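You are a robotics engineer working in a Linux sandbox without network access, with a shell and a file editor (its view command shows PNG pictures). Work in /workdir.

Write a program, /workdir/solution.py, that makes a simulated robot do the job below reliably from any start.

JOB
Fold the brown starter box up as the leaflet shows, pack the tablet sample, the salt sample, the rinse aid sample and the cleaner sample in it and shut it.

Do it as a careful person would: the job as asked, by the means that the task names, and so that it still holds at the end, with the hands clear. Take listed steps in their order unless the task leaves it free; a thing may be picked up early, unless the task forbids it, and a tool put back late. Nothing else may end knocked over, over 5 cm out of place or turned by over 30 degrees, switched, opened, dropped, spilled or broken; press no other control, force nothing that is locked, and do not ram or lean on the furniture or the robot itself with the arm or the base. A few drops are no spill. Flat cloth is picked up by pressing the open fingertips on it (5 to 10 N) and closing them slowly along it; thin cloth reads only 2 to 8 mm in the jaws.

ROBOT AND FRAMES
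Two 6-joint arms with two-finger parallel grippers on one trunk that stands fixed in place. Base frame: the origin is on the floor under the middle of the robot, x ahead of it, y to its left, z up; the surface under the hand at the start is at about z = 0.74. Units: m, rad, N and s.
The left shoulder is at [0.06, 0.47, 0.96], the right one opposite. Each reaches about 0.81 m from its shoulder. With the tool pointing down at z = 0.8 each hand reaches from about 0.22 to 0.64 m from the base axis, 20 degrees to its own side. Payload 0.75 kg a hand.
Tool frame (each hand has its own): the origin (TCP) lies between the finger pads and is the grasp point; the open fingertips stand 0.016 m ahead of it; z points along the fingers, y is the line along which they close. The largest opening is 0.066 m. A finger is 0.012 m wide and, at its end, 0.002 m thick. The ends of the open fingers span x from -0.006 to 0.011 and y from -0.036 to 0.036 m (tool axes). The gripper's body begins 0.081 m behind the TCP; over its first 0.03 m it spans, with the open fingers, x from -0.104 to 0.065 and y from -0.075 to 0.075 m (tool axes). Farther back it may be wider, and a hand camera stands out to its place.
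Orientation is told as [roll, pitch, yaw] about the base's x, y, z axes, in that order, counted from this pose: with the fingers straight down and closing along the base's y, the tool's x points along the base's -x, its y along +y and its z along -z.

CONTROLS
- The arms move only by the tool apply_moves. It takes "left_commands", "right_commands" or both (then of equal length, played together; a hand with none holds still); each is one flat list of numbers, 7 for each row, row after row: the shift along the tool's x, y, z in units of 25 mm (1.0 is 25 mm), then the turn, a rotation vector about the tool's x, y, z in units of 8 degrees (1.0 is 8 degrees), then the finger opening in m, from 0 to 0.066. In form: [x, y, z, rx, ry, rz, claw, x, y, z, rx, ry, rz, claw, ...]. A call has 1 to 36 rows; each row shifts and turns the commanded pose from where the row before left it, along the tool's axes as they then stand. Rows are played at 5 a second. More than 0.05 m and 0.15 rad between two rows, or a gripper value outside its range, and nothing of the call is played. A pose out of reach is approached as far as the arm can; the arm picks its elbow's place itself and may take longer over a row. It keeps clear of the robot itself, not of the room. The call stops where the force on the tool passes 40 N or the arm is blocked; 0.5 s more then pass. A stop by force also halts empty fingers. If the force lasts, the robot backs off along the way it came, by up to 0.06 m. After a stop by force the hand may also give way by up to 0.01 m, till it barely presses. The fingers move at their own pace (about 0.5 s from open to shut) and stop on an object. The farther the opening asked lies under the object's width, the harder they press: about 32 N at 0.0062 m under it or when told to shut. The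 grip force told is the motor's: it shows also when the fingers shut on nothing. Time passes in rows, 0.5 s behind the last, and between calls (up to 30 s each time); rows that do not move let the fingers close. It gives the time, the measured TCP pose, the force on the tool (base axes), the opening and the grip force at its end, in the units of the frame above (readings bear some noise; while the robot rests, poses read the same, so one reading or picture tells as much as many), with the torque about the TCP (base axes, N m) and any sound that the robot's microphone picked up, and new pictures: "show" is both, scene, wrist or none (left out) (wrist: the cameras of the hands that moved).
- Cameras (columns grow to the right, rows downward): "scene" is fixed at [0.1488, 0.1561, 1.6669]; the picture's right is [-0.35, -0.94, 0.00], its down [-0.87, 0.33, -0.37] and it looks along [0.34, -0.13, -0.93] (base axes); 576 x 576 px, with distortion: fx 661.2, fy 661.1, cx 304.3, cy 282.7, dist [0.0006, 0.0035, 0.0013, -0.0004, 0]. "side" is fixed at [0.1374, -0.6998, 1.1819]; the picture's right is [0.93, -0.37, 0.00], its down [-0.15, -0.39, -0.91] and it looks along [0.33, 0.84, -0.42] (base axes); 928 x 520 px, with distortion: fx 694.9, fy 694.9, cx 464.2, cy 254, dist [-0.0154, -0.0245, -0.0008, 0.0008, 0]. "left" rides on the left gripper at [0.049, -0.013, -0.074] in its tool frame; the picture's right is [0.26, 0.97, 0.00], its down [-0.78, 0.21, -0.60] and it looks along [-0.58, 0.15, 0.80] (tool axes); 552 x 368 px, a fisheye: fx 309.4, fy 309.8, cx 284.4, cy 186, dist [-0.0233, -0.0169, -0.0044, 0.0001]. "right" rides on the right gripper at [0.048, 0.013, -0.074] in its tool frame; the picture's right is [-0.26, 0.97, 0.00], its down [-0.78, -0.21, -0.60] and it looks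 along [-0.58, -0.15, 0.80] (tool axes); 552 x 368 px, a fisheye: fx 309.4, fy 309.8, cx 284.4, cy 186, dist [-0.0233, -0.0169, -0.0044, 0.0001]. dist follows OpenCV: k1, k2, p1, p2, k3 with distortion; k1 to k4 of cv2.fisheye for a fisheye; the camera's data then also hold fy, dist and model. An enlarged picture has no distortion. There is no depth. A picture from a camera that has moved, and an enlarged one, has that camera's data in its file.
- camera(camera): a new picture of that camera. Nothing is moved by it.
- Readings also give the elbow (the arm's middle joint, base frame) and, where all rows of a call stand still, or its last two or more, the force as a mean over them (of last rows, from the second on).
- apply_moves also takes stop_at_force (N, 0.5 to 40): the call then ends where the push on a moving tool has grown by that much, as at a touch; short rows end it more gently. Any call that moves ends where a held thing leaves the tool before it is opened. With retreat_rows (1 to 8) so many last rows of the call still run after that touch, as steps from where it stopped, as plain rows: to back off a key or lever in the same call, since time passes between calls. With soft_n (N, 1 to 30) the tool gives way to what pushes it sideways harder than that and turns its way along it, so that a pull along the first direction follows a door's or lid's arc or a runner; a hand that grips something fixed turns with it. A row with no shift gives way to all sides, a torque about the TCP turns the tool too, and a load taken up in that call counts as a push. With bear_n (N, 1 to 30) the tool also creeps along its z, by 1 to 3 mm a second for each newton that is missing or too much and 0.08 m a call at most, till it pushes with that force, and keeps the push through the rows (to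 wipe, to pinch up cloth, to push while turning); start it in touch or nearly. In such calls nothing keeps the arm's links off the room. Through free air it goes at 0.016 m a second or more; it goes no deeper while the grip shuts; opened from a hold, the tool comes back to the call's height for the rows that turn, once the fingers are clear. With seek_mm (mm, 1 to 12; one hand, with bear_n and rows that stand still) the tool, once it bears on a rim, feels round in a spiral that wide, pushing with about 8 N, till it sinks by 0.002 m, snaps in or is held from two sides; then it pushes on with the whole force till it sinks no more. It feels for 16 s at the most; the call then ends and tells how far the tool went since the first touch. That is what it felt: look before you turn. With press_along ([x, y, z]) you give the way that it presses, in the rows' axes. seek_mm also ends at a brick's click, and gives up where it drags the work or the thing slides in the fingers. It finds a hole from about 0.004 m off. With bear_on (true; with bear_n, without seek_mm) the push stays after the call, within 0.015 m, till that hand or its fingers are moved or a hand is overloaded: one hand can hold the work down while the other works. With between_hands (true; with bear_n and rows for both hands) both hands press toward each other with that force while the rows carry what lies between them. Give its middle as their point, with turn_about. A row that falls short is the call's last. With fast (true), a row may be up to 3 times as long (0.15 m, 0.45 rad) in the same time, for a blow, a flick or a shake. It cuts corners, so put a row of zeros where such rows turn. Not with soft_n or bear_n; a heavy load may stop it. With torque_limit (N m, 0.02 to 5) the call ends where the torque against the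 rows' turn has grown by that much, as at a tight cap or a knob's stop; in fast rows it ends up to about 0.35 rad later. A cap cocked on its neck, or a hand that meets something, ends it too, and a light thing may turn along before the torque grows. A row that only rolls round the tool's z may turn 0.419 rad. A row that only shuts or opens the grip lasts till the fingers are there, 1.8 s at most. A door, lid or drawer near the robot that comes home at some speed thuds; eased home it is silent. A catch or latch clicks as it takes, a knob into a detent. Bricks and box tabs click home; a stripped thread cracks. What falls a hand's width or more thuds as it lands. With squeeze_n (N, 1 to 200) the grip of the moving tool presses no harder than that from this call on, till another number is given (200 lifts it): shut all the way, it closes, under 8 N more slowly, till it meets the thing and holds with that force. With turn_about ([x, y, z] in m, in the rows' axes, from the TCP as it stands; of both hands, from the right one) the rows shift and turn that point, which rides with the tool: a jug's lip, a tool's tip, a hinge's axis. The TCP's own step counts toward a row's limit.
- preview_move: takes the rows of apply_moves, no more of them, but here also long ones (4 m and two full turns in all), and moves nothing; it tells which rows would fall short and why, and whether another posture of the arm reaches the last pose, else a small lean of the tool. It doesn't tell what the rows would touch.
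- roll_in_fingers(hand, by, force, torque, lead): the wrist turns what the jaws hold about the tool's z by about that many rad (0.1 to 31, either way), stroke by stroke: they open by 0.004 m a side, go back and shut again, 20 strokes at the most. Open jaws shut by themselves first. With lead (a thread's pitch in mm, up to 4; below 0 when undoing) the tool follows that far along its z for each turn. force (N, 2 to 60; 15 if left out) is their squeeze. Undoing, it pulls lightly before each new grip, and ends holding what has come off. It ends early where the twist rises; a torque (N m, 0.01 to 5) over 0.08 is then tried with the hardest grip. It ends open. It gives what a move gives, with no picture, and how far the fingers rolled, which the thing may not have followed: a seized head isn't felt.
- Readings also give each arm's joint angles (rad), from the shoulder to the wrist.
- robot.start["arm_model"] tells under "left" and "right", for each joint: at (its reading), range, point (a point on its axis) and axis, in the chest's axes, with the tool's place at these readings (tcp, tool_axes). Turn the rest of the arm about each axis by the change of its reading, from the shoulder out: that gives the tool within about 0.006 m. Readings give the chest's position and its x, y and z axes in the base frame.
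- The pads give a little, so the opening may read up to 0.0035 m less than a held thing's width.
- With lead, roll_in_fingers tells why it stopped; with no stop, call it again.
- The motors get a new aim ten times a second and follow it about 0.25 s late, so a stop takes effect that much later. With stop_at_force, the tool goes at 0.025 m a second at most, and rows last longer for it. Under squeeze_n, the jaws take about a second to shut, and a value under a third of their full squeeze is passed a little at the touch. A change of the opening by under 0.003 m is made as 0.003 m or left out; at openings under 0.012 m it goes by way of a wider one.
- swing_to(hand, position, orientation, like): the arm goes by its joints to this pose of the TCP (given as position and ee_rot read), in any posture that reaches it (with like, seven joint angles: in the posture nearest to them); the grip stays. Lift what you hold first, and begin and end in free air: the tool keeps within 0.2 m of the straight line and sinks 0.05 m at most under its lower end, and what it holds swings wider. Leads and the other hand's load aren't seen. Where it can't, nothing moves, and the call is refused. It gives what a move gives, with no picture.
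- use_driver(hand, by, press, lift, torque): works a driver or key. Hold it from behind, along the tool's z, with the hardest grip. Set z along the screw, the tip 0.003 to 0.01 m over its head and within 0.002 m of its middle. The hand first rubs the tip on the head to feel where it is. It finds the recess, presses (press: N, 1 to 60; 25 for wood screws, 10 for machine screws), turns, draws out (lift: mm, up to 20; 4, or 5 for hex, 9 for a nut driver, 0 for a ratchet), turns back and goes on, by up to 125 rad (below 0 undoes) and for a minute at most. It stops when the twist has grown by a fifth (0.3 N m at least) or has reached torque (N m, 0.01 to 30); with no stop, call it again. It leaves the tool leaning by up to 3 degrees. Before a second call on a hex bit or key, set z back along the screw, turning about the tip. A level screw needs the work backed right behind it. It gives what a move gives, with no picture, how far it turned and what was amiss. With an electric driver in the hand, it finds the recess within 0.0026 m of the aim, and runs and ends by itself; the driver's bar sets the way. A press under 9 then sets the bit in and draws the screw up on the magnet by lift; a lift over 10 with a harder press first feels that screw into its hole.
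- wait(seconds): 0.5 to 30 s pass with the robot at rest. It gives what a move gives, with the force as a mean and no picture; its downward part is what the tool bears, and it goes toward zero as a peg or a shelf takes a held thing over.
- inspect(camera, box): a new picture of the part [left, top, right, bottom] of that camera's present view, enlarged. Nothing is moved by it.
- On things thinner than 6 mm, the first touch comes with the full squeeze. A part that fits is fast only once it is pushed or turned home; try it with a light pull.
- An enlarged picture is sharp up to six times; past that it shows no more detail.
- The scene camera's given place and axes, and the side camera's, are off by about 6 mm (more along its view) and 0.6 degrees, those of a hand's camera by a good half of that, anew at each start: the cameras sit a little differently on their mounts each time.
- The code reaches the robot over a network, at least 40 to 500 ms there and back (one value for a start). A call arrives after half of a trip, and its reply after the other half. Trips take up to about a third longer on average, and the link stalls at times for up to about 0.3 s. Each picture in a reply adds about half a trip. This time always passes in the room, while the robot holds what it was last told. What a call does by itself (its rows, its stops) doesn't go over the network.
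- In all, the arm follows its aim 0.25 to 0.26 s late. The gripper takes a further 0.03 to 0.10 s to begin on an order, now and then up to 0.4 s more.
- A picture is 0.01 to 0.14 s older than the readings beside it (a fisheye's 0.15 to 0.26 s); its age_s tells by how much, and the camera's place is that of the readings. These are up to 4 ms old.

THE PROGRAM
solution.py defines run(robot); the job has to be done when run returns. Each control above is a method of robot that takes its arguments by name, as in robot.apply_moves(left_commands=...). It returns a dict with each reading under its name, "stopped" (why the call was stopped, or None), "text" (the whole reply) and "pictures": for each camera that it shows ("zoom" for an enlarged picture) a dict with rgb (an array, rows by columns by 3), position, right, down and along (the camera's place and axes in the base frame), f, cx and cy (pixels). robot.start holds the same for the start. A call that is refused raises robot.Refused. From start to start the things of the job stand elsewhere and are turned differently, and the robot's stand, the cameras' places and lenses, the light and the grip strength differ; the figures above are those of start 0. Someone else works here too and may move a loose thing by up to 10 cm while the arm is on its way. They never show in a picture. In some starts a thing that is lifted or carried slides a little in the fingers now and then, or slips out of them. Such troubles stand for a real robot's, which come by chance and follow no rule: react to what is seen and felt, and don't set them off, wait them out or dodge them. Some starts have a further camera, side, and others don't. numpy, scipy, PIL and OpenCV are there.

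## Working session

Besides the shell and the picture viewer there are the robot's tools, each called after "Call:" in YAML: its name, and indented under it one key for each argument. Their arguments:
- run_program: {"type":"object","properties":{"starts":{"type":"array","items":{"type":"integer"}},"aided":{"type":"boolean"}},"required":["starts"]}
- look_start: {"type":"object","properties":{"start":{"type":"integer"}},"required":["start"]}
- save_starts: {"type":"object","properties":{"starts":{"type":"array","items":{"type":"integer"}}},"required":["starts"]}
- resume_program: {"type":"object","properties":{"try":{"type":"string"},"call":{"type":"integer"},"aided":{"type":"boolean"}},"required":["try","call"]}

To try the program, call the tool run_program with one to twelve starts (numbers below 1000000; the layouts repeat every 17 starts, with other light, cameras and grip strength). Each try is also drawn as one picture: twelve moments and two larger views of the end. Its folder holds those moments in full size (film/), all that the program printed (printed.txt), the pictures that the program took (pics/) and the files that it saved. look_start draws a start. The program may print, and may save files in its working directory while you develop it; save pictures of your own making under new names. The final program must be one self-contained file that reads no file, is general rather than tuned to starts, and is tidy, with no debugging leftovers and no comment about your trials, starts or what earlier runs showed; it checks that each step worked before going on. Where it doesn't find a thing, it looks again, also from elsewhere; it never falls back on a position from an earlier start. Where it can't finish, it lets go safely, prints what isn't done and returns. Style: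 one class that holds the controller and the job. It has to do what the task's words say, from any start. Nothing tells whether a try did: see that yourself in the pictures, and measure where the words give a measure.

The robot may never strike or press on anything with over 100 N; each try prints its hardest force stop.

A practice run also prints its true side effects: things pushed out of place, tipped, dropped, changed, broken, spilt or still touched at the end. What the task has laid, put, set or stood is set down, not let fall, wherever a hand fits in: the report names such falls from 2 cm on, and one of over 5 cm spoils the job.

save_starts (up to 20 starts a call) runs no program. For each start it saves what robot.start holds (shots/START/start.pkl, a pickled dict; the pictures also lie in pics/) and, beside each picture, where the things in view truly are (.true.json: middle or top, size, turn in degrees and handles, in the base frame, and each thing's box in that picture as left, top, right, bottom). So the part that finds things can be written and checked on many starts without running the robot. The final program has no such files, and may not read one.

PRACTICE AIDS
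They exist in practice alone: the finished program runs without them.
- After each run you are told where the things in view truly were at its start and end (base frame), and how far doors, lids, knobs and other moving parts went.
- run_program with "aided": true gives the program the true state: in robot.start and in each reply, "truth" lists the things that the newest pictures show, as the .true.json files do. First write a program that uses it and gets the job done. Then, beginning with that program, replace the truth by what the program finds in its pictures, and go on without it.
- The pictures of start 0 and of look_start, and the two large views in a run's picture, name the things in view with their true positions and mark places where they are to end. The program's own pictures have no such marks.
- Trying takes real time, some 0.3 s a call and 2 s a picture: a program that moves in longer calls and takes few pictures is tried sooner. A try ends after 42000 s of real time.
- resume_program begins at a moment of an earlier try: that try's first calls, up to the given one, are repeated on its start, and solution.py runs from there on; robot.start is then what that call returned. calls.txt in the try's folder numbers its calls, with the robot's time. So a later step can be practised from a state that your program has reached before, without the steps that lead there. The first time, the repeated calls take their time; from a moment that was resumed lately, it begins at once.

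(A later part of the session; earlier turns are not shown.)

Call:
run_program:
  starts: [1030,1031,1032,1033,1034,1035,1036,1037,1038,1039]
  aided: false

```text
start 1030: the program ran to its end; ended at 2201 s after 1139 calls; force stops 0; side effects: none; picture: runs/126_start1030/film.png
truly, at the start (base frame, m): brown starter box middle [0.415, 0.012, 0.741], turned -174.0 degrees; tablet sample middle [0.655, 0.252, 0.749], turned -73.0 degrees; brown starter box inside top [0.415, 0.01, 0.743], turned -174.0 degrees; salt sample middle [0.629, 0.135, 0.749], turned -91.0 degrees; rinse aid sample middle [0.673, -0.157, 0.749], turned -172.0 degrees; cleaner sample middle [0.729, -0.252, 0.749], turned 52.0 degrees; brown starter box inner wall middle [0.399, 0.157, 0.741], turned to 0.0 degrees (shut 90.0, open 0.0); brown starter box wall top middle [0.401, 0.132, 0.741], turned to -0.0 degrees (shut 90.0, open 0.0); brown starter box front wall middle [0.404, 0.106, 0.741], turned to -0.0 degrees (shut 90.0, open 0.0); brass hose adapter middle [0.408, 0.312, 0.759], turned -90.0 degrees; brown starter box right front ear middle [0.291, 0.096, 0.741], turned to -0.0 degrees (shut 90.0, open 0.0); brown starter box left front ear middle [0.517, 0.121, 0.741], turned to -0.0 degrees (shut 90.0, open 0.0); blue coil middle [0.496, 0.329, 0.755], turned -83.0 degrees; yellow strainer middle [0.398, 0.375, 0.75], turned -90.0 degrees; brown starter box right side middle [0.301, -0.001, 0.741], turned to 0.0 degrees (shut 90.0, open 0.0); brown starter box left side middle [0.528, 0.025, 0.741], turned to 0.0 degrees (shut 90.0, open 0.0)
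truly, at the end (base frame, m): brown starter box middle [0.388, 0.052, 0.741], turned -180.0 degrees; tablet sample middle [0.418, 0.068, 0.752], turned -90.0 degrees; brown starter box inside top [0.388, 0.05, 0.743], turned -180.0 degrees; salt sample middle [0.355, 0.071, 0.752], turned -90.0 degrees; rinse aid sample middle [0.42, 0.016, 0.752], turned 177.0 degrees; cleaner sample middle [0.351, 0.016, 0.752], turned -1.0 degrees; yellow strainer middle [0.398, 0.375, 0.75], turned -90.0 degrees; green flow restrictor middle [0.403, 0.43, 0.746], turned -90.0 degrees; brass hose adapter middle [0.408, 0.312, 0.759], turned -90.0 degrees; bamboo tray middle [0.473, -0.463, 0.751], turned -90.0 degrees; orange coil middle [0.496, 0.411, 0.755], turned -95.0 degrees; blue coil middle [0.496, 0.329, 0.755], turned -83.0 degrees; inlet valve body middle [0.502, 0.54, 0.765], turned -90.0 degrees; black yoke middle [0.583, 0.37, 0.75], turned -86.0 degrees; brown starter box wall top middle [0.387, 0.12, 0.787], turned to 80.1 degrees (shut 90.0, open 0.0); brown starter box right front ear middle [0.324, 0.12, 0.765], turned to 89.6 degrees (shut 90.0, open 0.0)
truly, parts that move: brown starter box inner wall turns from 90 (shut) to 0 (open) degrees: 0 at the start, -1.4 to 106 on the way, 98.9 at the end; brown starter box wall top turns from 90 (shut) to 0 (open) degrees: -0 at the start, -0 to 97.7 on the way, 80.1 at the end; brown starter box front wall turns from 90 (shut) to 0 (open) degrees: -0 at the start, -0 to 90.7 on the way, 89.4 at the end; brown starter box right front ear turns from 90 (shut) to 0 (open) degrees: -0 at the start, -42.5 to 133.4 on the way, 89.6 at the end; brown starter box left front ear turns from 90 (shut) to 0 (open) degrees: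 -0 at the start, -23.9 to 134 on the way, 89.6 at the end; brown starter box right side turns from 90 (shut) to 0 (open) degrees: 0 at the start, 0 to 150.1 on the way, 88.9 at the end; brown starter box left side turns from 90 (shut) to 0 (open) degrees: 0 at the start, 0 to 144.7 on the way, 88.9 at the end; brown starter box lid flap turns from 90 (shut) to 0 (open) degrees: 0 at the start, 0 to 110.8 on the way, 88 at the end
packing the tablet sample: the tablet sample is no longer where it was
The box is folded, packed and shut.

start 1031: the program ran to its end; ended at 2101 s after 1248 calls; force stops 0; side effects: none; picture: runs/126_start1031/film.png
truly, at the start (base frame, m): brown starter box middle [0.367, -0.141, 0.741], turned 170.0 degrees; tablet sample middle [0.529, 0.119, 0.749], turned -55.0 degrees; brown starter box inside top [0.367, -0.143, 0.743], turned 170.0 degrees; salt sample middle [0.55, 0.016, 0.749], turned 83.0 degrees; rinse aid sample middle [0.602, -0.072, 0.749], turned -34.0 degrees; cleaner sample middle [0.555, -0.207, 0.749], turned 42.0 degrees; brass hose adapter middle [0.358, 0.212, 0.759], turned -90.0 degrees; brown starter box inner wall middle [0.392, 0.002, 0.741], turned to 0.0 degrees (shut 90.0, open 0.0); blue coil middle [0.446, 0.229, 0.755], turned -83.0 degrees; yellow strainer middle [0.348, 0.275, 0.75], turned -90.0 degrees; brown starter box wall top middle [0.388, -0.023, 0.741], turned to 0.0 degrees (shut 90.0, open 0.0); brown starter box right front ear middle [0.271, -0.026, 0.741], turned to -0.0 degrees (shut 90.0, open 0.0); brown starter box front wall middle [0.383, -0.049, 0.741], turned to -0.0 degrees (shut 90.0, open 0.0); brown starter box back wall middle [0.351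, -0.234, 0.741], turned to -0.0 degrees (shut 90.0, open 0.0); brown starter box right back ear middle [0.239, -0.214, 0.741], turned to 0.0 degrees (shut 90.0, open 0.0); green flow restrictor middle [0.353, 0.33, 0.746], turned -90.0 degrees
truly, at the end (base frame, m): brown starter box middle [0.395, 0.057, 0.741], turned -180.0 degrees; tablet sample middle [0.427, 0.078, 0.752], turned -90.0 degrees; brown starter box inside top [0.395, 0.055, 0.743], turned -180.0 degrees; salt sample middle [0.361, 0.077, 0.752], turned 90.0 degrees; rinse aid sample middle [0.429, 0.02, 0.752], turned 1.0 degrees; cleaner sample middle [0.359, 0.021, 0.752], turned 0.0 degrees; green flow restrictor middle [0.353, 0.33, 0.746], turned -90.0 degrees; inlet valve body middle [0.452, 0.44, 0.765], turned -90.0 degrees; yellow strainer middle [0.348, 0.275, 0.75], turned -90.0 degrees; orange coil middle [0.446, 0.311, 0.755], turned -95.0 degrees; bamboo tray middle [0.423, -0.563, 0.751], turned -90.0 degrees; steel plunger middle [0.433, 0.588, 0.765], turned -90.0 degrees; brass hose adapter middle [0.358, 0.212, 0.759], turned -90.0 degrees; plunger block middle [0.433, 0.61, 0.748], turned -90.0 degrees; blue coil middle [0.446, 0.229, 0.755], turned -83.0 degrees; black yoke middle [0.533, 0.27, 0.75], turned -86.0 degrees
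truly, parts that move: brown starter box inner wall turns from 90 (shut) to 0 (open) degrees: 0 at the start, -1.4 to 116.6 on the way, 101.1 at the end; brown starter box wall top turns from 90 (shut) to 0 (open) degrees: 0 at the start, 0 to 93.5 on the way, 77.8 at the end; brown starter box right front ear turns from 90 (shut) to 0 (open) degrees: -0 at the start, -38.9 to 132.3 on the way, 89.6 at the end; brown starter box front wall turns from 90 (shut) to 0 (open) degrees: -0 at the start, -0 to 90.6 on the way, 89.5 at the end; brown starter box back wall turns from 90 (shut) to 0 (open) degrees: -0 at the start, -2.9 to 90.6 on the way, 87.9 at the end; brown starter box right back ear turns from 90 (shut) to 0 (open) degrees: 0 at the start, -38.9 to 139.8 on the way, 89.4 at the end; brown starter box lid flap turns from 90 (shut) to 0 (open) degrees: 0 at the start, 0 to 125.5 on the way, 88.2 at the end; brown starter box lid turns from 90 (shut) to 0 (open) degrees: 0 at the start, -0.8 to 91.4 on the way, 91.4 at the end
The box is folded, packed and shut.

start 1032: the program ran to its end; ended at 2159 s after 1085 calls; force stops 0; side effects: none; picture: runs/126_start1032/film.png
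truly, at the start (base frame, m): brown starter box middle [0.428, 0.08, 0.741], turned 171.0 degrees; tablet sample middle [0.618, 0.274, 0.749], turned -47.0 degrees; brown starter box inside top [0.428, 0.078, 0.743], turned 171.0 degrees; salt sample middle [0.638, 0.182, 0.749], turned 92.0 degrees; rinse aid sample middle [0.638, -0.112, 0.749], turned 176.0 degrees; cleaner sample middle [0.628, 0.062, 0.749], turned -57.0 degrees; brass hose adapter middle [0.358, 0.362, 0.759], turned -90.0 degrees; blue coil middle [0.446, 0.379, 0.755], turned -83.0 degrees; brown starter box right lid wing middle [0.296, -0.088, 0.741], turned to 0.0 degrees (shut 90.0, open 0.0); brown starter box lid middle [0.4, -0.101, 0.741], turned to -0.0 degrees (shut 90.0, open 0.0); brown starter box inner wall middle [0.45, 0.224, 0.741], turned to 0.0 degrees (shut 90.0, open 0.0); brown starter box right front ear middle [0.33, 0.193, 0.741], turned to -0.0 degrees (shut 90.0, open 0.0); brown starter box right back ear middle [0.301, 0.005, 0.741], turned to 0.0 degrees (shut 90.0, open 0.0); brown starter box back wall middle [0.413, -0.013, 0.741], turned to -0.0 degrees (shut 90.0, open 0.0); brown starter box wall top middle [0.446, 0.199, 0.741], turned to -0.0 degrees (shut 90.0, open 0.0); yellow strainer middle [0.348, 0.425, 0.75], turned -90.0 degrees
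truly, at the end (base frame, m): brown starter box middle [0.389, 0.057, 0.741], turned -180.0 degrees; tablet sample middle [0.419, 0.082, 0.752], turned -90.0 degrees; brown starter box inside top [0.389, 0.056, 0.743], turned -180.0 degrees; salt sample middle [0.356, 0.078, 0.752], turned 89.0 degrees; rinse aid sample middle [0.428, 0.021, 0.752], turned 178.0 degrees; cleaner sample middle [0.355, 0.023, 0.752], turned 179.0 degrees; yellow strainer middle [0.348, 0.425, 0.75], turned -90.0 degrees; brass hose adapter middle [0.358, 0.362, 0.759], turned -90.0 degrees; green flow restrictor middle [0.353, 0.48, 0.746], turned -90.0 degrees; bamboo tray middle [0.423, -0.413, 0.751], turned -90.0 degrees; orange coil middle [0.446, 0.461, 0.755], turned -95.0 degrees; blue coil middle [0.446, 0.379, 0.755], turned -83.0 degrees; inlet valve body middle [0.452, 0.59, 0.765], turned -90.0 degrees; black yoke middle [0.533, 0.42, 0.75], turned -86.0 degrees; brown starter box wall top middle [0.388, 0.126, 0.787], turned to 80.9 degrees (shut 90.0, open 0.0); brown starter box right front ear middle [0.325, 0.126, 0.764], turned to 89.6 degrees (shut 90.0, open 0.0)
truly, parts that move: brown starter box right lid wing turns from 90 (shut) to 0 (open) degrees: 0 at the start, 0 to 155.7 on the way, 92.7 at the end; brown starter box lid turns from 90 (shut) to 0 (open) degrees: -0 at the start, -1.3 to 92.1 on the way, 92.1 at the end; brown starter box inner wall turns from 90 (shut) to 0 (open) degrees: 0 at the start, -1.4 to 105.9 on the way, 98.1 at the end; brown starter box right front ear turns from 90 (shut) to 0 (open) degrees: -0 at the start, -63.6 to 135 on the way, 89.6 at the end; brown starter box right back ear turns from 90 (shut) to 0 (open) degrees: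 0 at the start, -63.6 to 139.8 on the way, 89.3 at the end; brown starter box back wall turns from 90 (shut) to 0 (open) degrees: -0 at the start, -3.1 to 90.6 on the way, 87.2 at the end; brown starter box wall top turns from 90 (shut) to 0 (open) degrees: -0 at the start, -0 to 97.6 on the way, 80.9 at the end; brown starter box lid flap turns from 90 (shut) to 0 (open) degrees: 0 at the start, 0 to 111.9 on the way, 87.4 at the end
The box is folded, packed and shut.

start 1033: the program ran to its end; ended at 1990 s after 1083 calls; force stops 0; side effects: none; picture: runs/126_start1033/film.png
truly, at the start (base frame, m): brown starter box middle [0.407, -0.019, 0.741], turned 153.0 degrees; tablet sample middle [0.592, 0.17, 0.749], turned -117.0 degrees; brown starter box inside top [0.407, -0.021, 0.743], turned 153.0 degrees; salt sample middle [0.6, -0.081, 0.749], turned 4.0 degrees; rinse aid sample middle [0.615, -0.184, 0.749], turned 9.0 degrees; cleaner sample middle [0.633, -0.265, 0.749], turned 26.0 degrees; brown starter box right front ear middle [0.35, 0.118, 0.741], turned to -0.0 degrees (shut 90.0, open 0.0); brown starter box right side middle [0.306, 0.032, 0.741], turned to 0.0 degrees (shut 90.0, open 0.0); brass hose adapter middle [0.358, 0.212, 0.759], turned -90.0 degrees; brown starter box front wall middle [0.45, 0.065, 0.741], turned to -0.0 degrees (shut 90.0, open 0.0); brown starter box wall top middle [0.462, 0.088, 0.741], turned to -0.0 degrees (shut 90.0, open 0.0); brown starter box inner wall middle [0.473, 0.11, 0.741], turned to 0.0 degrees (shut 90.0, open 0.0); brown starter box right back ear middle [0.263, -0.051, 0.741], turned to 0.0 degrees (shut 90.0, open 0.0); blue coil middle [0.445, 0.229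, 0.755], turned -83.0 degrees; yellow strainer middle [0.348, 0.275, 0.75], turned -90.0 degrees; brown starter box lid middle [0.324, -0.183, 0.741], turned to -0.0 degrees (shut 90.0, open 0.0)
truly, at the end (base frame, m): brown starter box middle [0.392, 0.061, 0.741], turned -180.0 degrees; tablet sample middle [0.425, 0.085, 0.752], turned -90.0 degrees; brown starter box inside top [0.392, 0.059, 0.743], turned -180.0 degrees; salt sample middle [0.361, 0.079, 0.752], turned 89.0 degrees; rinse aid sample middle [0.427, 0.027, 0.752], turned 0.0 degrees; cleaner sample middle [0.36, 0.024, 0.752], turned 0.0 degrees; green flow restrictor middle [0.353, 0.33, 0.746], turned -90.0 degrees; inlet valve body middle [0.452, 0.44, 0.765], turned -90.0 degrees; yellow strainer middle [0.348, 0.275, 0.75], turned -90.0 degrees; bamboo tray middle [0.423, -0.563, 0.751], turned -90.0 degrees; orange coil middle [0.445, 0.311, 0.755], turned -95.0 degrees; steel plunger middle [0.433, 0.588, 0.765], turned -90.0 degrees; brass hose adapter middle [0.358, 0.212, 0.759], turned -90.0 degrees; plunger block middle [0.433, 0.61, 0.748], turned -90.0 degrees; blue coil middle [0.445, 0.229, 0.755], turned -83.0 degrees; black yoke middle [0.533, 0.27, 0.75], turned -86.0 degrees
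truly, parts that move: brown starter box right front ear turns from 90 (shut) to 0 (open) degrees: -0 at the start, -67.7 to 131.9 on the way, 89.6 at the end; brown starter box right side turns from 90 (shut) to 0 (open) degrees: 0 at the start, 0 to 157.3 on the way, 89 at the end; brown starter box front wall turns from 90 (shut) to 0 (open) degrees: -0 at the start, -0 to 90.7 on the way, 89.4 at the end; brown starter box wall top turns from 90 (shut) to 0 (open) degrees: -0 at the start, -0 to 97.6 on the way, 81.1 at the end; brown starter box inner wall turns from 90 (shut) to 0 (open) degrees: 0 at the start, -1.4 to 109.1 on the way, 97.9 at the end; brown starter box right back ear turns from 90 (shut) to 0 (open) degrees: 0 at the start, -67.7 to 137.8 on the way, 89.3 at the end; brown starter box lid turns from 90 (shut) to 0 (open) degrees: -0 at the start, -2.7 to 92.1 on the way, 92.1 at the end; brown starter box left lid wing turns from 90 (shut) to 0 (open) degrees: 0 at the start, -1.2 to 172 on the way, 102.6 at the end
The box is folded, packed and shut.

start 1034: the program ran to its end; ended at 1980 s after 1099 calls; force stops 0; side effects: none; picture: runs/126_start1034/film.png
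truly, at the start (base frame, m): brown starter box middle [0.456, 0.046, 0.741], turned 144.0 degrees; tablet sample middle [0.689, 0.316, 0.749], turned -30.0 degrees; brown starter box inside top [0.455, 0.045, 0.743], turned 144.0 degrees; salt sample middle [0.629, 0.232, 0.749], turned 173.0 degrees; rinse aid sample middle [0.51, -0.206, 0.749], turned 83.0 degrees; cleaner sample middle [0.64, -0.135, 0.749], turned 103.0 degrees; brown starter box right front ear middle [0.42, 0.191, 0.741], turned to -0.0 degrees (shut 90.0, open 0.0); brown starter box right side middle [0.364, 0.113, 0.741], turned to 0.0 degrees (shut 90.0, open 0.0); brown starter box front wall middle [0.511, 0.123, 0.741], turned to -0.0 degrees (shut 90.0, open 0.0); brown starter box wall top middle [0.527, 0.144, 0.741], turned to -0.0 degrees (shut 90.0, open 0.0); brown starter box right back ear middle [0.309, 0.037, 0.741], turned to 0.0 degrees (shut 90.0, open 0.0); brown starter box lid middle [0.35, -0.103, 0.741], turned to -0.0 degrees (shut 90.0, open 0.0); brown starter box inner wall middle [0.541, 0.165, 0.741], turned to 0.0 degrees (shut 90.0, open 0.0); brass hose adapter middle [0.408, 0.362, 0.759], turned -90.0 degrees; brown starter box lid flap middle [0.3, -0.171, 0.741], turned to 0.0 degrees (shut 90.0, open 0.0); brown starter box right lid wing middle [0.263, -0.044, 0.741], turned to 0.0 degrees (shut 90.0, open 0.0)
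truly, at the end (base frame, m): brown starter box middle [0.378, 0.07, 0.741], turned -180.0 degrees; tablet sample middle [0.41, 0.094, 0.752], turned -91.0 degrees; brown starter box inside top [0.378, 0.068, 0.743], turned -180.0 degrees; salt sample middle [0.345, 0.093, 0.752], turned 90.0 degrees; rinse aid sample middle [0.41, 0.034, 0.752], turned 0.0 degrees; cleaner sample middle [0.343, 0.034, 0.752], turned 0.0 degrees; yellow strainer middle [0.398, 0.425, 0.75], turned -90.0 degrees; brass hose adapter middle [0.408, 0.362, 0.759], turned -90.0 degrees; green flow restrictor middle [0.403, 0.48, 0.746], turned -90.0 degrees; bamboo tray middle [0.473, -0.413, 0.751], turned -90.0 degrees; orange coil middle [0.495, 0.461, 0.755], turned -95.0 degrees; blue coil middle [0.495, 0.379, 0.755], turned -83.0 degrees; inlet valve body middle [0.502, 0.59, 0.765], turned -90.0 degrees; brown starter box wall top middle [0.378, 0.139, 0.787], turned to 79.8 degrees (shut 90.0, open 0.0); black yoke middle [0.583, 0.42, 0.75], turned -86.0 degrees; brown starter box right front ear middle [0.315, 0.138, 0.764], turned to 89.6 degrees (shut 90.0, open 0.0)
truly, parts that move: brown starter box right front ear turns from 90 (shut) to 0 (open) degrees: -0 at the start, -63.3 to 134.4 on the way, 89.6 at the end; brown starter box right side turns from 90 (shut) to 0 (open) degrees: 0 at the start, 0 to 155.9 on the way, 89.2 at the end; brown starter box front wall turns from 90 (shut) to 0 (open) degrees: -0 at the start, -0 to 90.7 on the way, 89.4 at the end; brown starter box wall top turns from 90 (shut) to 0 (open) degrees: -0 at the start, -0 to 97.1 on the way, 79.8 at the end; brown starter box right back ear turns from 90 (shut) to 0 (open) degrees: 0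 at the start, -63.2 to 138.9 on the way, 89.4 at the end; brown starter box lid turns from 90 (shut) to 0 (open) degrees: -0 at the start, -1.2 to 93.3 on the way, 93.3 at the end; brown starter box inner wall turns from 90 (shut) to 0 (open) degrees: 0 at the start, -1.4 to 110.3 on the way, 99.2 at the end; brown starter box lid flap turns from 90 (shut) to 0 (open) degrees: 0 at the start, 0 to 112 on the way, 86.3 at the end
The box is folded, packed and shut.

start 1035: the program ran to its end; ended at 2080 s after 1210 calls; force stops 0; side effects: none; picture: runs/126_start1035/film.png
truly, at the start (base frame, m): brown starter box middle [0.42, 0.073, 0.741], turned 152.0 degrees; tablet sample middle [0.622, 0.22, 0.749], turned 5.0 degrees; brown starter box inside top [0.419, 0.071, 0.743], turned 152.0 degrees; salt sample middle [0.669, 0.13, 0.749], turned 85.0 degrees; rinse aid sample middle [0.623, -0.113, 0.749], turned 171.0 degrees; cleaner sample middle [0.59, -0.037, 0.749], turned 52.0 degrees; brown starter box right front ear middle [0.364, 0.211, 0.741], turned to -0.0 degrees (shut 90.0, open 0.0); brown starter box right side middle [0.319, 0.126, 0.741], turned to 0.0 degrees (shut 90.0, open 0.0); brown starter box front wall middle [0.464, 0.156, 0.741], turned to -0.0 degrees (shut 90.0, open 0.0); brown starter box wall top middle [0.476, 0.179, 0.741], turned to 0.0 degrees (shut 90.0, open 0.0); brown starter box inner wall middle [0.487, 0.202, 0.741], turned to 0.0 degrees (shut 90.0, open 0.0); brown starter box right back ear middle [0.276, 0.043, 0.741], turned to 0.0 degrees (shut 90.0, open 0.0); brown starter box back wall middle [0.376, -0.011, 0.741], turned to -0.0 degrees (shut 90.0, open 0.0); brown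 starter box left front ear middle [0.566, 0.105, 0.741], turned to -0.0 degrees (shut 90.0, open 0.0); brass hose adapter middle [0.358, 0.412, 0.759], turned -90.0 degrees; brown starter box left side middle [0.521, 0.02, 0.741], turned to 0.0 degrees (shut 90.0, open 0.0)
truly, at the end (base frame, m): brown starter box middle [0.4, 0.08, 0.741], turned 167.0 degrees; tablet sample middle [0.434, 0.09, 0.752], turned -101.0 degrees; brown starter box inside top [0.399, 0.079, 0.743], turned 167.0 degrees; salt sample middle [0.374, 0.107, 0.752], turned 76.0 degrees; rinse aid sample middle [0.429, 0.038, 0.752], turned 164.0 degrees; cleaner sample middle [0.358, 0.054, 0.752], turned -13.0 degrees; brass hose adapter middle [0.358, 0.412, 0.759], turned -90.0 degrees; yellow strainer middle [0.348, 0.475, 0.75], turned -90.0 degrees; green flow restrictor middle [0.353, 0.53, 0.746], turned -90.0 degrees; blue coil middle [0.446, 0.429, 0.755], turned -83.0 degrees; bamboo tray middle [0.424, -0.371, 0.751], turned -89.0 degrees; orange coil middle [0.446, 0.511, 0.755], turned -95.0 degrees; black yoke middle [0.533, 0.47, 0.75], turned -86.0 degrees; inlet valve body middle [0.452, 0.64, 0.765], turned -90.0 degrees; brown starter box right front ear middle [0.353, 0.161, 0.764], turned to 89.6 degrees (shut 90.0, open 0.0); brown starter box wall top middle [0.414, 0.147, 0.787], turned to 82.8 degrees (shut 90.0, open 0.0)
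truly, parts that move: brown starter box right front ear turns from 90 (shut) to 0 (open) degrees: -0 at the start, -65.2 to 134.9 on the way, 89.6 at the end; brown starter box right side turns from 90 (shut) to 0 (open) degrees: 0 at the start, 0 to 156.5 on the way, 89.2 at the end; brown starter box front wall turns from 90 (shut) to 0 (open) degrees: -0 at the start, -0 to 90.8 on the way, 89.4 at the end; brown starter box wall top turns from 90 (shut) to 0 (open) degrees: 0 at the start, 0 to 97.8 on the way, 82.8 at the end; brown starter box inner wall turns from 90 (shut) to 0 (open) degrees: 0 at the start, 0 to 105.6 on the way, 96.2 at the end; brown starter box right back ear turns from 90 (shut) to 0 (open) degrees: 0 at the start, -65.2 to 129.8 on the way, 89.4 at the end; brown starter box back wall turns from 90 (shut) to 0 (open) degrees: -0 at the start, -3.1 to 90.5 on the way, 87.9 at the end; brown starter box left front ear turns from 90 (shut) to 0 (open) degrees: -0 at the start, -27.9 to 130.8 on the way, 89.6 at the end
The box is folded, packed and shut.

start 1036: the program ran to its end; ended at 2232 s after 1225 calls; force stops 0; side effects: none; picture: runs/126_start1036/film.png
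truly, at the start (base frame, m): brown starter box middle [0.413, -0.031, 0.741], turned 9.0 degrees; tablet sample middle [0.568, 0.232, 0.749], turned -132.0 degrees; brown starter box inside top [0.413, -0.029, 0.743], turned 9.0 degrees; salt sample middle [0.628, -0.077, 0.749], turned -165.0 degrees; rinse aid sample middle [0.637, -0.148, 0.749], turned -175.0 degrees; cleaner sample middle [0.616, 0.066, 0.749], turned 0.0 degrees; brown starter box inner wall middle [0.435, -0.175, 0.741], turned to 0.0 degrees (shut 90.0, open 0.0); brown starter box wall top middle [0.431, -0.15, 0.741], turned to -0.0 degrees (shut 90.0, open 0.0); brown starter box left front ear middle [0.315, -0.144, 0.741], turned to -0.0 degrees (shut 90.0, open 0.0); brown starter box front wall middle [0.427, -0.124, 0.741], turned to -0.0 degrees (shut 90.0, open 0.0); brown starter box left side middle [0.3, -0.048, 0.741], turned to 0.0 degrees (shut 90.0, open 0.0); brown starter box left lid wing middle [0.282, 0.137, 0.741], turned to 0.0 degrees (shut 90.0, open 0.0); brown starter box left back ear middle [0.286, 0.044, 0.741], turned to 0.0 degrees (shut 90.0, open 0.0); brown starter box right front ear middle [0.54, -0.109, 0.741], turned to -0.0 degrees (shut 90.0, open 0.0); brown starter box lid middle [0.385, 0.15, 0.741], turned to 0.0 degrees (shut 90.0, open 0.0); brown starter box back wall middle [0.398, 0.062, 0.741], turned to -0.0 degrees (shut 90.0, open 0.0)
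truly, at the end (base frame, m): brown starter box middle [0.386, -0.065, 0.741], turned -1.0 degrees; tablet sample middle [0.354, -0.088, 0.752], turned -91.0 degrees; brown starter box inside top [0.386, -0.063, 0.743], turned -1.0 degrees; salt sample middle [0.417, -0.087, 0.752], turned -91.0 degrees; rinse aid sample middle [0.354, -0.031, 0.752], turned -1.0 degrees; cleaner sample middle [0.42, -0.031, 0.752], turned 1.0 degrees; yellow strainer middle [0.348, 0.425, 0.75], turned -90.0 degrees; brass hose adapter middle [0.358, 0.362, 0.759], turned -90.0 degrees; green flow restrictor middle [0.353, 0.48, 0.746], turned -90.0 degrees; bamboo tray middle [0.423, -0.413, 0.751], turned -90.0 degrees; orange coil middle [0.446, 0.461, 0.755], turned -95.0 degrees; blue coil middle [0.446, 0.379, 0.755], turned -83.0 degrees; inlet valve body middle [0.452, 0.59, 0.765], turned -90.0 degrees; black yoke middle [0.533, 0.42, 0.75], turned -86.0 degrees; brown starter box wall top middle [0.385, -0.133, 0.787], turned to 82.7 degrees (shut 90.0, open 0.0); brown starter box left front ear middle [0.321, -0.132, 0.764], turned to 89.6 degrees (shut 90.0, open 0.0)
truly, parts that move: brown starter box inner wall turns from 90 (shut) to 0 (open) degrees: 0 at the start, -1.4 to 109.2 on the way, 96.3 at the end; brown starter box wall top turns from 90 (shut) to 0 (open) degrees: -0 at the start, -0 to 97.7 on the way, 82.7 at the end; brown starter box left front ear turns from 90 (shut) to 0 (open) degrees: -0 at the start, -59.6 to 132 on the way, 89.6 at the end; brown starter box front wall turns from 90 (shut) to 0 (open) degrees: -0 at the start, -0 to 90.7 on the way, 89.4 at the end; brown starter box left side turns from 90 (shut) to 0 (open) degrees: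 0 at the start, 0 to 154.9 on the way, 89 at the end; brown starter box left lid wing turns from 90 (shut) to 0 (open) degrees: 0 at the start, 0 to 167.1 on the way, 98.4 at the end; brown starter box left back ear turns from 90 (shut) to 0 (open) degrees: 0 at the start, -59.6 to 139.4 on the way, 89.3 at the end; brown starter box right front ear turns from 90 (shut) to 0 (open) degrees: -0 at the start, -29.7 to 132.6 on the way, 89.6 at the end
packing the rinse aid sample: stopped in row 10 (right hand): the held thing left the tool
The box is folded, packed and shut.

start 1037: the program ran to its end; ended at 2330 s after 1124 calls; force stops 0; side effects: none; picture: runs/126_start1037/film.png
truly, at the start (base frame, m): brown starter box middle [0.39, 0.051, 0.741], turned 156.0 degrees; tablet sample middle [0.607, 0.236, 0.749], turned 27.0 degrees; brown starter box inside top [0.389, 0.05, 0.743], turned 156.0 degrees; salt sample middle [0.627, 0.069, 0.749], turned 21.0 degrees; rinse aid sample middle [0.633, -0.105, 0.749], turned -170.0 degrees; cleaner sample middle [0.535, -0.166, 0.749], turned -116.0 degrees; brass hose adapter middle [0.358, 0.312, 0.759], turned -90.0 degrees; brown starter box right front ear middle [0.325, 0.186, 0.741], turned to -0.0 degrees (shut 90.0, open 0.0); brown starter box inner wall middle [0.449, 0.184, 0.741], turned to 0.0 degrees (shut 90.0, open 0.0); brown starter box wall top middle [0.438, 0.161, 0.741], turned to -0.0 degrees (shut 90.0, open 0.0); brown starter box front wall middle [0.428, 0.137, 0.741], turned to -0.0 degrees (shut 90.0, open 0.0); blue coil middle [0.446, 0.329, 0.755], turned -83.0 degrees; brown starter box right side middle [0.285, 0.097, 0.741], turned to 0.0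 degrees (shut 90.0, open 0.0); yellow strainer middle [0.348, 0.375, 0.75], turned -90.0 degrees; orange coil middle [0.446, 0.411, 0.755], turned -95.0 degrees; brown starter box left front ear middle [0.533, 0.094, 0.741], turned to -0.0 degrees (shut 90.0, open 0.0)
truly, at the end (base frame, m): brown starter box middle [0.394, 0.061, 0.741], turned -180.0 degrees; tablet sample middle [0.424, 0.083, 0.752], turned -90.0 degrees; brown starter box inside top [0.394, 0.06, 0.743], turned -180.0 degrees; salt sample middle [0.364, 0.081, 0.752], turned -90.0 degrees; rinse aid sample middle [0.431, 0.028, 0.752], turned -179.0 degrees; cleaner sample middle [0.361, 0.025, 0.752], turned -180.0 degrees; green flow restrictor middle [0.353, 0.43, 0.746], turned -90.0 degrees; yellow strainer middle [0.348, 0.375, 0.75], turned -90.0 degrees; brass hose adapter middle [0.358, 0.312, 0.759], turned -90.0 degrees; bamboo tray middle [0.423, -0.463, 0.751], turned -90.0 degrees; orange coil middle [0.446, 0.411, 0.755], turned -95.0 degrees; blue coil middle [0.446, 0.329, 0.755], turned -83.0 degrees; inlet valve body middle [0.452, 0.54, 0.765], turned -90.0 degrees; black yoke middle [0.533, 0.37, 0.75], turned -86.0 degrees; brown starter box wall top middle [0.394, 0.13, 0.787], turned to 80.9 degrees (shut 90.0, open 0.0); brown starter box right front ear middle [0.33, 0.129, 0.764], turned to 89.6 degrees (shut 90.0, open 0.0)
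truly, parts that move: brown starter box right front ear turns from 90 (shut) to 0 (open) degrees: -0 at the start, -51.2 to 132.8 on the way, 89.6 at the end; brown starter box inner wall turns from 90 (shut) to 0 (open) degrees: 0 at the start, -1.4 to 109.3 on the way, 98.1 at the end; brown starter box wall top turns from 90 (shut) to 0 (open) degrees: -0 at the start, -0 to 97.8 on the way, 80.9 at the end; brown starter box front wall turns from 90 (shut) to 0 (open) degrees: -0 at the start, -0 to 90.7 on the way, 89.4 at the end; brown starter box right side turns from 90 (shut) to 0 (open) degrees: 0 at the start, 0 to 152.4 on the way, 89.1 at the end; brown starter box left front ear turns from 90 (shut) to 0 (open) degrees: -0 at the start, -23.6 to 134.1 on the way, 89.6 at the end; brown starter box lid flap turns from 90 (shut) to 0 (open) degrees: 0 at the start, 0 to 107.7 on the way, 87 at the end; brown starter box back wall turns from 90 (shut) to 0 (open) degrees: -0 at the start, -3 to 90.6 on the way, 87.2 at the end
The box is folded, packed and shut.

start 1038: the program ran to its end; ended at 1929 s after 1115 calls; force stops 0; side effects: none; picture: runs/126_start1038/film.png
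truly, at the start (base frame, m): brown starter box middle [0.405, 0.105, 0.741], turned 176.0 degrees; tablet sample middle [0.585, 0.256, 0.749], turned -92.0 degrees; brown starter box inside top [0.404, 0.104, 0.743], turned 176.0 degrees; salt sample middle [0.627, 0.126, 0.749], turned -14.0 degrees; rinse aid sample middle [0.592, -0.025, 0.749], turned 100.0 degrees; cleaner sample middle [0.61, -0.139, 0.749], turned -23.0 degrees; brown starter box wall top middle [0.413, 0.225, 0.741], turned to -0.0 degrees (shut 90.0, open 0.0); brown starter box front wall middle [0.411, 0.199, 0.741], turned to -0.0 degrees (shut 90.0, open 0.0); brown starter box inner wall middle [0.415, 0.25, 0.741], turned to 0.0 degrees (shut 90.0, open 0.0); brown starter box right front ear middle [0.298, 0.21, 0.741], turned to -0.0 degrees (shut 90.0, open 0.0); brass hose adapter middle [0.358, 0.362, 0.759], turned -90.0 degrees; brown starter box left front ear middle [0.525, 0.193, 0.741], turned to -0.0 degrees (shut 90.0, open 0.0); blue coil middle [0.446, 0.379, 0.755], turned -83.0 degrees; brown starter box right side middle [0.291, 0.114, 0.741], turned to 0.0 degrees (shut 90.0, open 0.0); brown starter box left side middle [0.518, 0.097, 0.741], turned to 0.0 degrees (shut 90.0, open 0.0); yellow strainer middle [0.348, 0.425, 0.75], turned -90.0 degrees
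truly, at the end (base frame, m): brown starter box middle [0.383, 0.062, 0.741], turned -180.0 degrees; tablet sample middle [0.414, 0.085, 0.752], turned -90.0 degrees; brown starter box inside top [0.383, 0.061, 0.743], turned -180.0 degrees; salt sample middle [0.353, 0.082, 0.752], turned -87.0 degrees; rinse aid sample middle [0.419, 0.025, 0.752], turned 0.0 degrees; cleaner sample middle [0.351, 0.029, 0.752], turned 2.0 degrees; yellow strainer middle [0.348, 0.425, 0.75], turned -90.0 degrees; brass hose adapter middle [0.358, 0.362, 0.759], turned -90.0 degrees; green flow restrictor middle [0.353, 0.48, 0.746], turned -90.0 degrees; bamboo tray middle [0.423, -0.413, 0.751], turned -90.0 degrees; orange coil middle [0.446, 0.461, 0.755], turned -95.0 degrees; blue coil middle [0.446, 0.379, 0.755], turned -83.0 degrees; inlet valve body middle [0.452, 0.59, 0.765], turned -90.0 degrees; black yoke middle [0.533, 0.42, 0.75], turned -86.0 degrees; brown starter box wall top middle [0.383, 0.131, 0.787], turned to 80.9 degrees (shut 90.0, open 0.0); brown starter box right front ear middle [0.32, 0.13, 0.764], turned to 89.6 degrees (shut 90.0, open 0.0)
truly, parts that move: brown starter box wall top turns from 90 (shut) to 0 (open) degrees: -0 at the start, -0 to 97.7 on the way, 80.9 at the end; brown starter box front wall turns from 90 (shut) to 0 (open) degrees: -0 at the start, -0 to 90.7 on the way, 89.4 at the end; brown starter box inner wall turns from 90 (shut) to 0 (open) degrees: 0 at the start, -1.4 to 109.5 on the way, 98.1 at the end; brown starter box right front ear turns from 90 (shut) to 0 (open) degrees: -0 at the start, -46.6 to 129.2 on the way, 89.6 at the end; brown starter box left front ear turns from 90 (shut) to 0 (open) degrees: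 -0 at the start, -27.9 to 132.4 on the way, 89.6 at the end; brown starter box right side turns from 90 (shut) to 0 (open) degrees: 0 at the start, 0 to 151.1 on the way, 89 at the end; brown starter box left side turns from 90 (shut) to 0 (open) degrees: 0 at the start, 0 to 146.5 on the way, 89 at the end; brown starter box back wall turns from 90 (shut) to 0 (open) degrees: -0 at the start, -3.2 to 90.6 on the way, 87.2 at the end
The box is folded, packed and shut.

start 1039: the program ran to its end; ended at 1801 s after 1088 calls; force stops 0; side effects: none; picture: runs/126_start1039/film.png
truly, at the start (base frame, m): brown starter box middle [0.418, -0.124, 0.741], turned -179.0 degrees; tablet sample middle [0.667, 0.157, 0.749], turned -34.0 degrees; brown starter box inside top [0.418, -0.126, 0.743], turned -179.0 degrees; salt sample middle [0.63, -0.095, 0.749], turned -176.0 degrees; rinse aid sample middle [0.554, 0.07, 0.749], turned 153.0 degrees; cleaner sample middle [0.67, -0.219, 0.749], turned 61.0 degrees; brass hose adapter middle [0.358, 0.212, 0.759], turned -90.0 degrees; brown starter box right back ear middle [0.305, -0.22, 0.741], turned to 0.0 degrees (shut 90.0, open 0.0); brown starter box back wall middle [0.419, -0.218, 0.741], turned to -0.0 degrees (shut 90.0, open 0.0); brown starter box inner wall middle [0.416, 0.021, 0.741], turned to 0.0 degrees (shut 90.0, open 0.0); brown starter box right side middle [0.304, -0.126, 0.741], turned to 0.0 degrees (shut 90.0, open 0.0); brown starter box right lid wing middle [0.317, -0.312, 0.741], turned to 0.0 degrees (shut 90.0, open 0.0); brown starter box lid middle [0.421, -0.307, 0.741], turned to 0.0 degrees (shut 90.0, open 0.0); brown starter box wall top middle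 [0.416, -0.004, 0.741], turned to -0.0 degrees (shut 90.0, open 0.0); brown starter box right front ear middle [0.302, -0.029, 0.741], turned to -0.0 degrees (shut 90.0, open 0.0); blue coil middle [0.445, 0.229, 0.755], turned -83.0 degrees
truly, at the end (base frame, m): brown starter box middle [0.372, 0.082, 0.741], turned 180.0 degrees; tablet sample middle [0.403, 0.103, 0.752], turned -90.0 degrees; brown starter box inside top [0.372, 0.081, 0.743], turned 180.0 degrees; salt sample middle [0.341, 0.102, 0.752], turned -93.0 degrees; rinse aid sample middle [0.408, 0.046, 0.752], turned 180.0 degrees; cleaner sample middle [0.336, 0.049, 0.752], turned 0.0 degrees; green flow restrictor middle [0.353, 0.33, 0.746], turned -90.0 degrees; inlet valve body middle [0.452, 0.44, 0.765], turned -90.0 degrees; yellow strainer middle [0.348, 0.275, 0.75], turned -90.0 degrees; orange coil middle [0.445, 0.311, 0.755], turned -95.0 degrees; bamboo tray middle [0.423, -0.563, 0.751], turned -90.0 degrees; brass hose adapter middle [0.358, 0.212, 0.759], turned -90.0 degrees; blue coil middle [0.445, 0.229, 0.755], turned -83.0 degrees; brown starter box wall top middle [0.372, 0.151, 0.787], turned to 86.6 degrees (shut 90.0, open 0.0); brown starter box right front ear middle [0.309, 0.151, 0.764], turned to 89.6 degrees (shut 90.0, open 0.0); brown starter box front wall middle [0.373, 0.154, 0.764], turned to 89.3 degrees (shut 90.0, open 0.0)
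truly, parts that move: brown starter box right back ear turns from 90 (shut) to 0 (open) degrees: 0 at the start, -28.3 to 145.6 on the way, 89.4 at the end; brown starter box back wall turns from 90 (shut) to 0 (open) degrees: -0 at the start, -2.8 to 90.6 on the way, 88 at the end; brown starter box inner wall turns from 90 (shut) to 0 (open) degrees: 0 at the start, -1.4 to 108.9 on the way, 92.5 at the end; brown starter box right side turns from 90 (shut) to 0 (open) degrees: 0 at the start, 0 to 146.7 on the way, 89.3 at the end; brown starter box right lid wing turns from 90 (shut) to 0 (open) degrees: 0 at the start, 0 to 154.7 on the way, 91.8 at the end; brown starter box lid turns from 90 (shut) to 0 (open) degrees: 0 at the start, -2.2 to 93.2 on the way, 93.2 at the end; brown starter box wall top turns from 90 (shut) to 0 (open) degrees: -0 at the start, -0 to 98.5 on the way, 86.6 at the end; brown starter box right front ear turns from 90 (shut) to 0 (open) degrees: -0 at the start, -28.3 to 135.1 on the way, 89.6 at the end
The box is folded, packed and shut.
```

```bash
cd /workdir; cmp solution.py exp/final_build.py && echo "solution.py is the clean build"; for d in runs/126_*; do echo "== $d"; cat $d/printed.txt; ls $d $d/film | tr '\n' ' '; echo; done
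```

```text
solution.py is the clean build
== runs/126_start1030
packing the tablet sample: the tablet sample is no longer where it was
The box is folded, packed and shut.
runs/126_start1030: calls.txt film film.png pics printed.txt solution.py  runs/126_start1030/film: 00_0s.png 01_73s.png 02_98s.png 03_199s.png 04_391s.png 05_543s.png 06_748s.png 07_926s.png 08_1269s.png 09_1727s.png 10_1918s.png 11_2201s.png 
== runs/126_start1031
The box is folded, packed and shut.
runs/126_start1031: calls.txt film film.png pics printed.txt solution.py  runs/126_start1031/film: 00_0s.png 01_71s.png 02_93s.png 03_200s.png 04_398s.png 05_548s.png 06_752s.png 07_927s.png 08_1269s.png 09_1737s.png 10_1849s.png 11_2101s.png 
== runs/126_start1032
The box is folded, packed and shut.
runs/126_start1032: calls.txt film film.png pics printed.txt solution.py  runs/126_start1032/film: 00_0s.png 01_73s.png 02_100s.png 03_208s.png 04_402s.png 05_552s.png 06_760s.png 07_940s.png 08_1291s.png 09_1764s.png 10_1861s.png 11_2159s.png 
== runs/126_start1033
The box is folded, packed and shut.
runs/126_start1033: calls.txt film film.png pics printed.txt solution.py  runs/126_start1033/film: 00_0s.png 01_73s.png 02_96s.png 03_195s.png 04_305s.png 05_526s.png 06_660s.png 07_902s.png 08_1115s.png 09_1535s.png 10_1757s.png 11_1990s.png 
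== runs/126_start1034
The box is folded, packed and shut.
runs/126_start1034: calls.txt film film.png pics printed.txt solution.py  runs/126_start1034/film: 00_0s.png 01_73s.png 02_102s.png 03_207s.png 04_318s.png 05_545s.png 06_672s.png 07_921s.png 08_1134s.png 09_1548s.png 10_1792s.png 11_1980s.png 
== runs/126_start1035
The box is folded, packed and shut.
runs/126_start1035: calls.txt film film.png pics printed.txt solution.py  runs/126_start1035/film: 00_0s.png 01_76s.png 02_101s.png 03_203s.png 04_393s.png 05_555s.png 06_766s.png 07_946s.png 08_1295s.png 09_1721s.png 10_1821s.png 11_2080s.png 
== runs/126_start1036
packing the rinse aid sample: stopped in row 10 (right hand): the held thing left the tool
The box is folded, packed and shut.
runs/126_start1036: calls.txt film film.png pics printed.txt solution.py  runs/126_start1036/film: 00_0s.png 01_74s.png 02_97s.png 03_203s.png 04_394s.png 05_601s.png 06_744s.png 07_1018s.png 08_1390s.png 09_1794s.png 10_1991s.png 11_2232s.png 
== runs/126_start1037
The box is folded, packed and shut.
runs/126_start1037: calls.txt film film.png pics printed.txt solution.py  runs/126_start1037/film: 00_0s.png 01_74s.png 02_130s.png 03_241s.png 04_461s.png 05_634s.png 06_784s.png 07_1075s.png 08_1473s.png 09_1814s.png 10_2024s.png 11_2330s.png 
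== runs/126_start1038
The box is folded, packed and shut.
runs/126_start1038: calls.txt film film.png pics printed.txt solution.py  runs/126_start1038/film: 00_0s.png 01_69s.png 02_92s.png 03_192s.png 04_367s.png 05_511s.png 06_699s.png 07_867s.png 08_1187s.png 09_1564s.png 10_1734s.png 11_1929s.png 
== runs/126_start1039
The box is folded, packed and shut.
runs/126_start1039: calls.txt film film.png pics printed.txt solution.py  runs/126_start1039/film: 00_0s.png 01_48s.png 02_101s.png 03_166s.png 04_267s.png 05_413s.png 06_631s.png 07_780s.png 08_960s.png 09_1186s.png 10_1606s.png 11_1801s.png 
```

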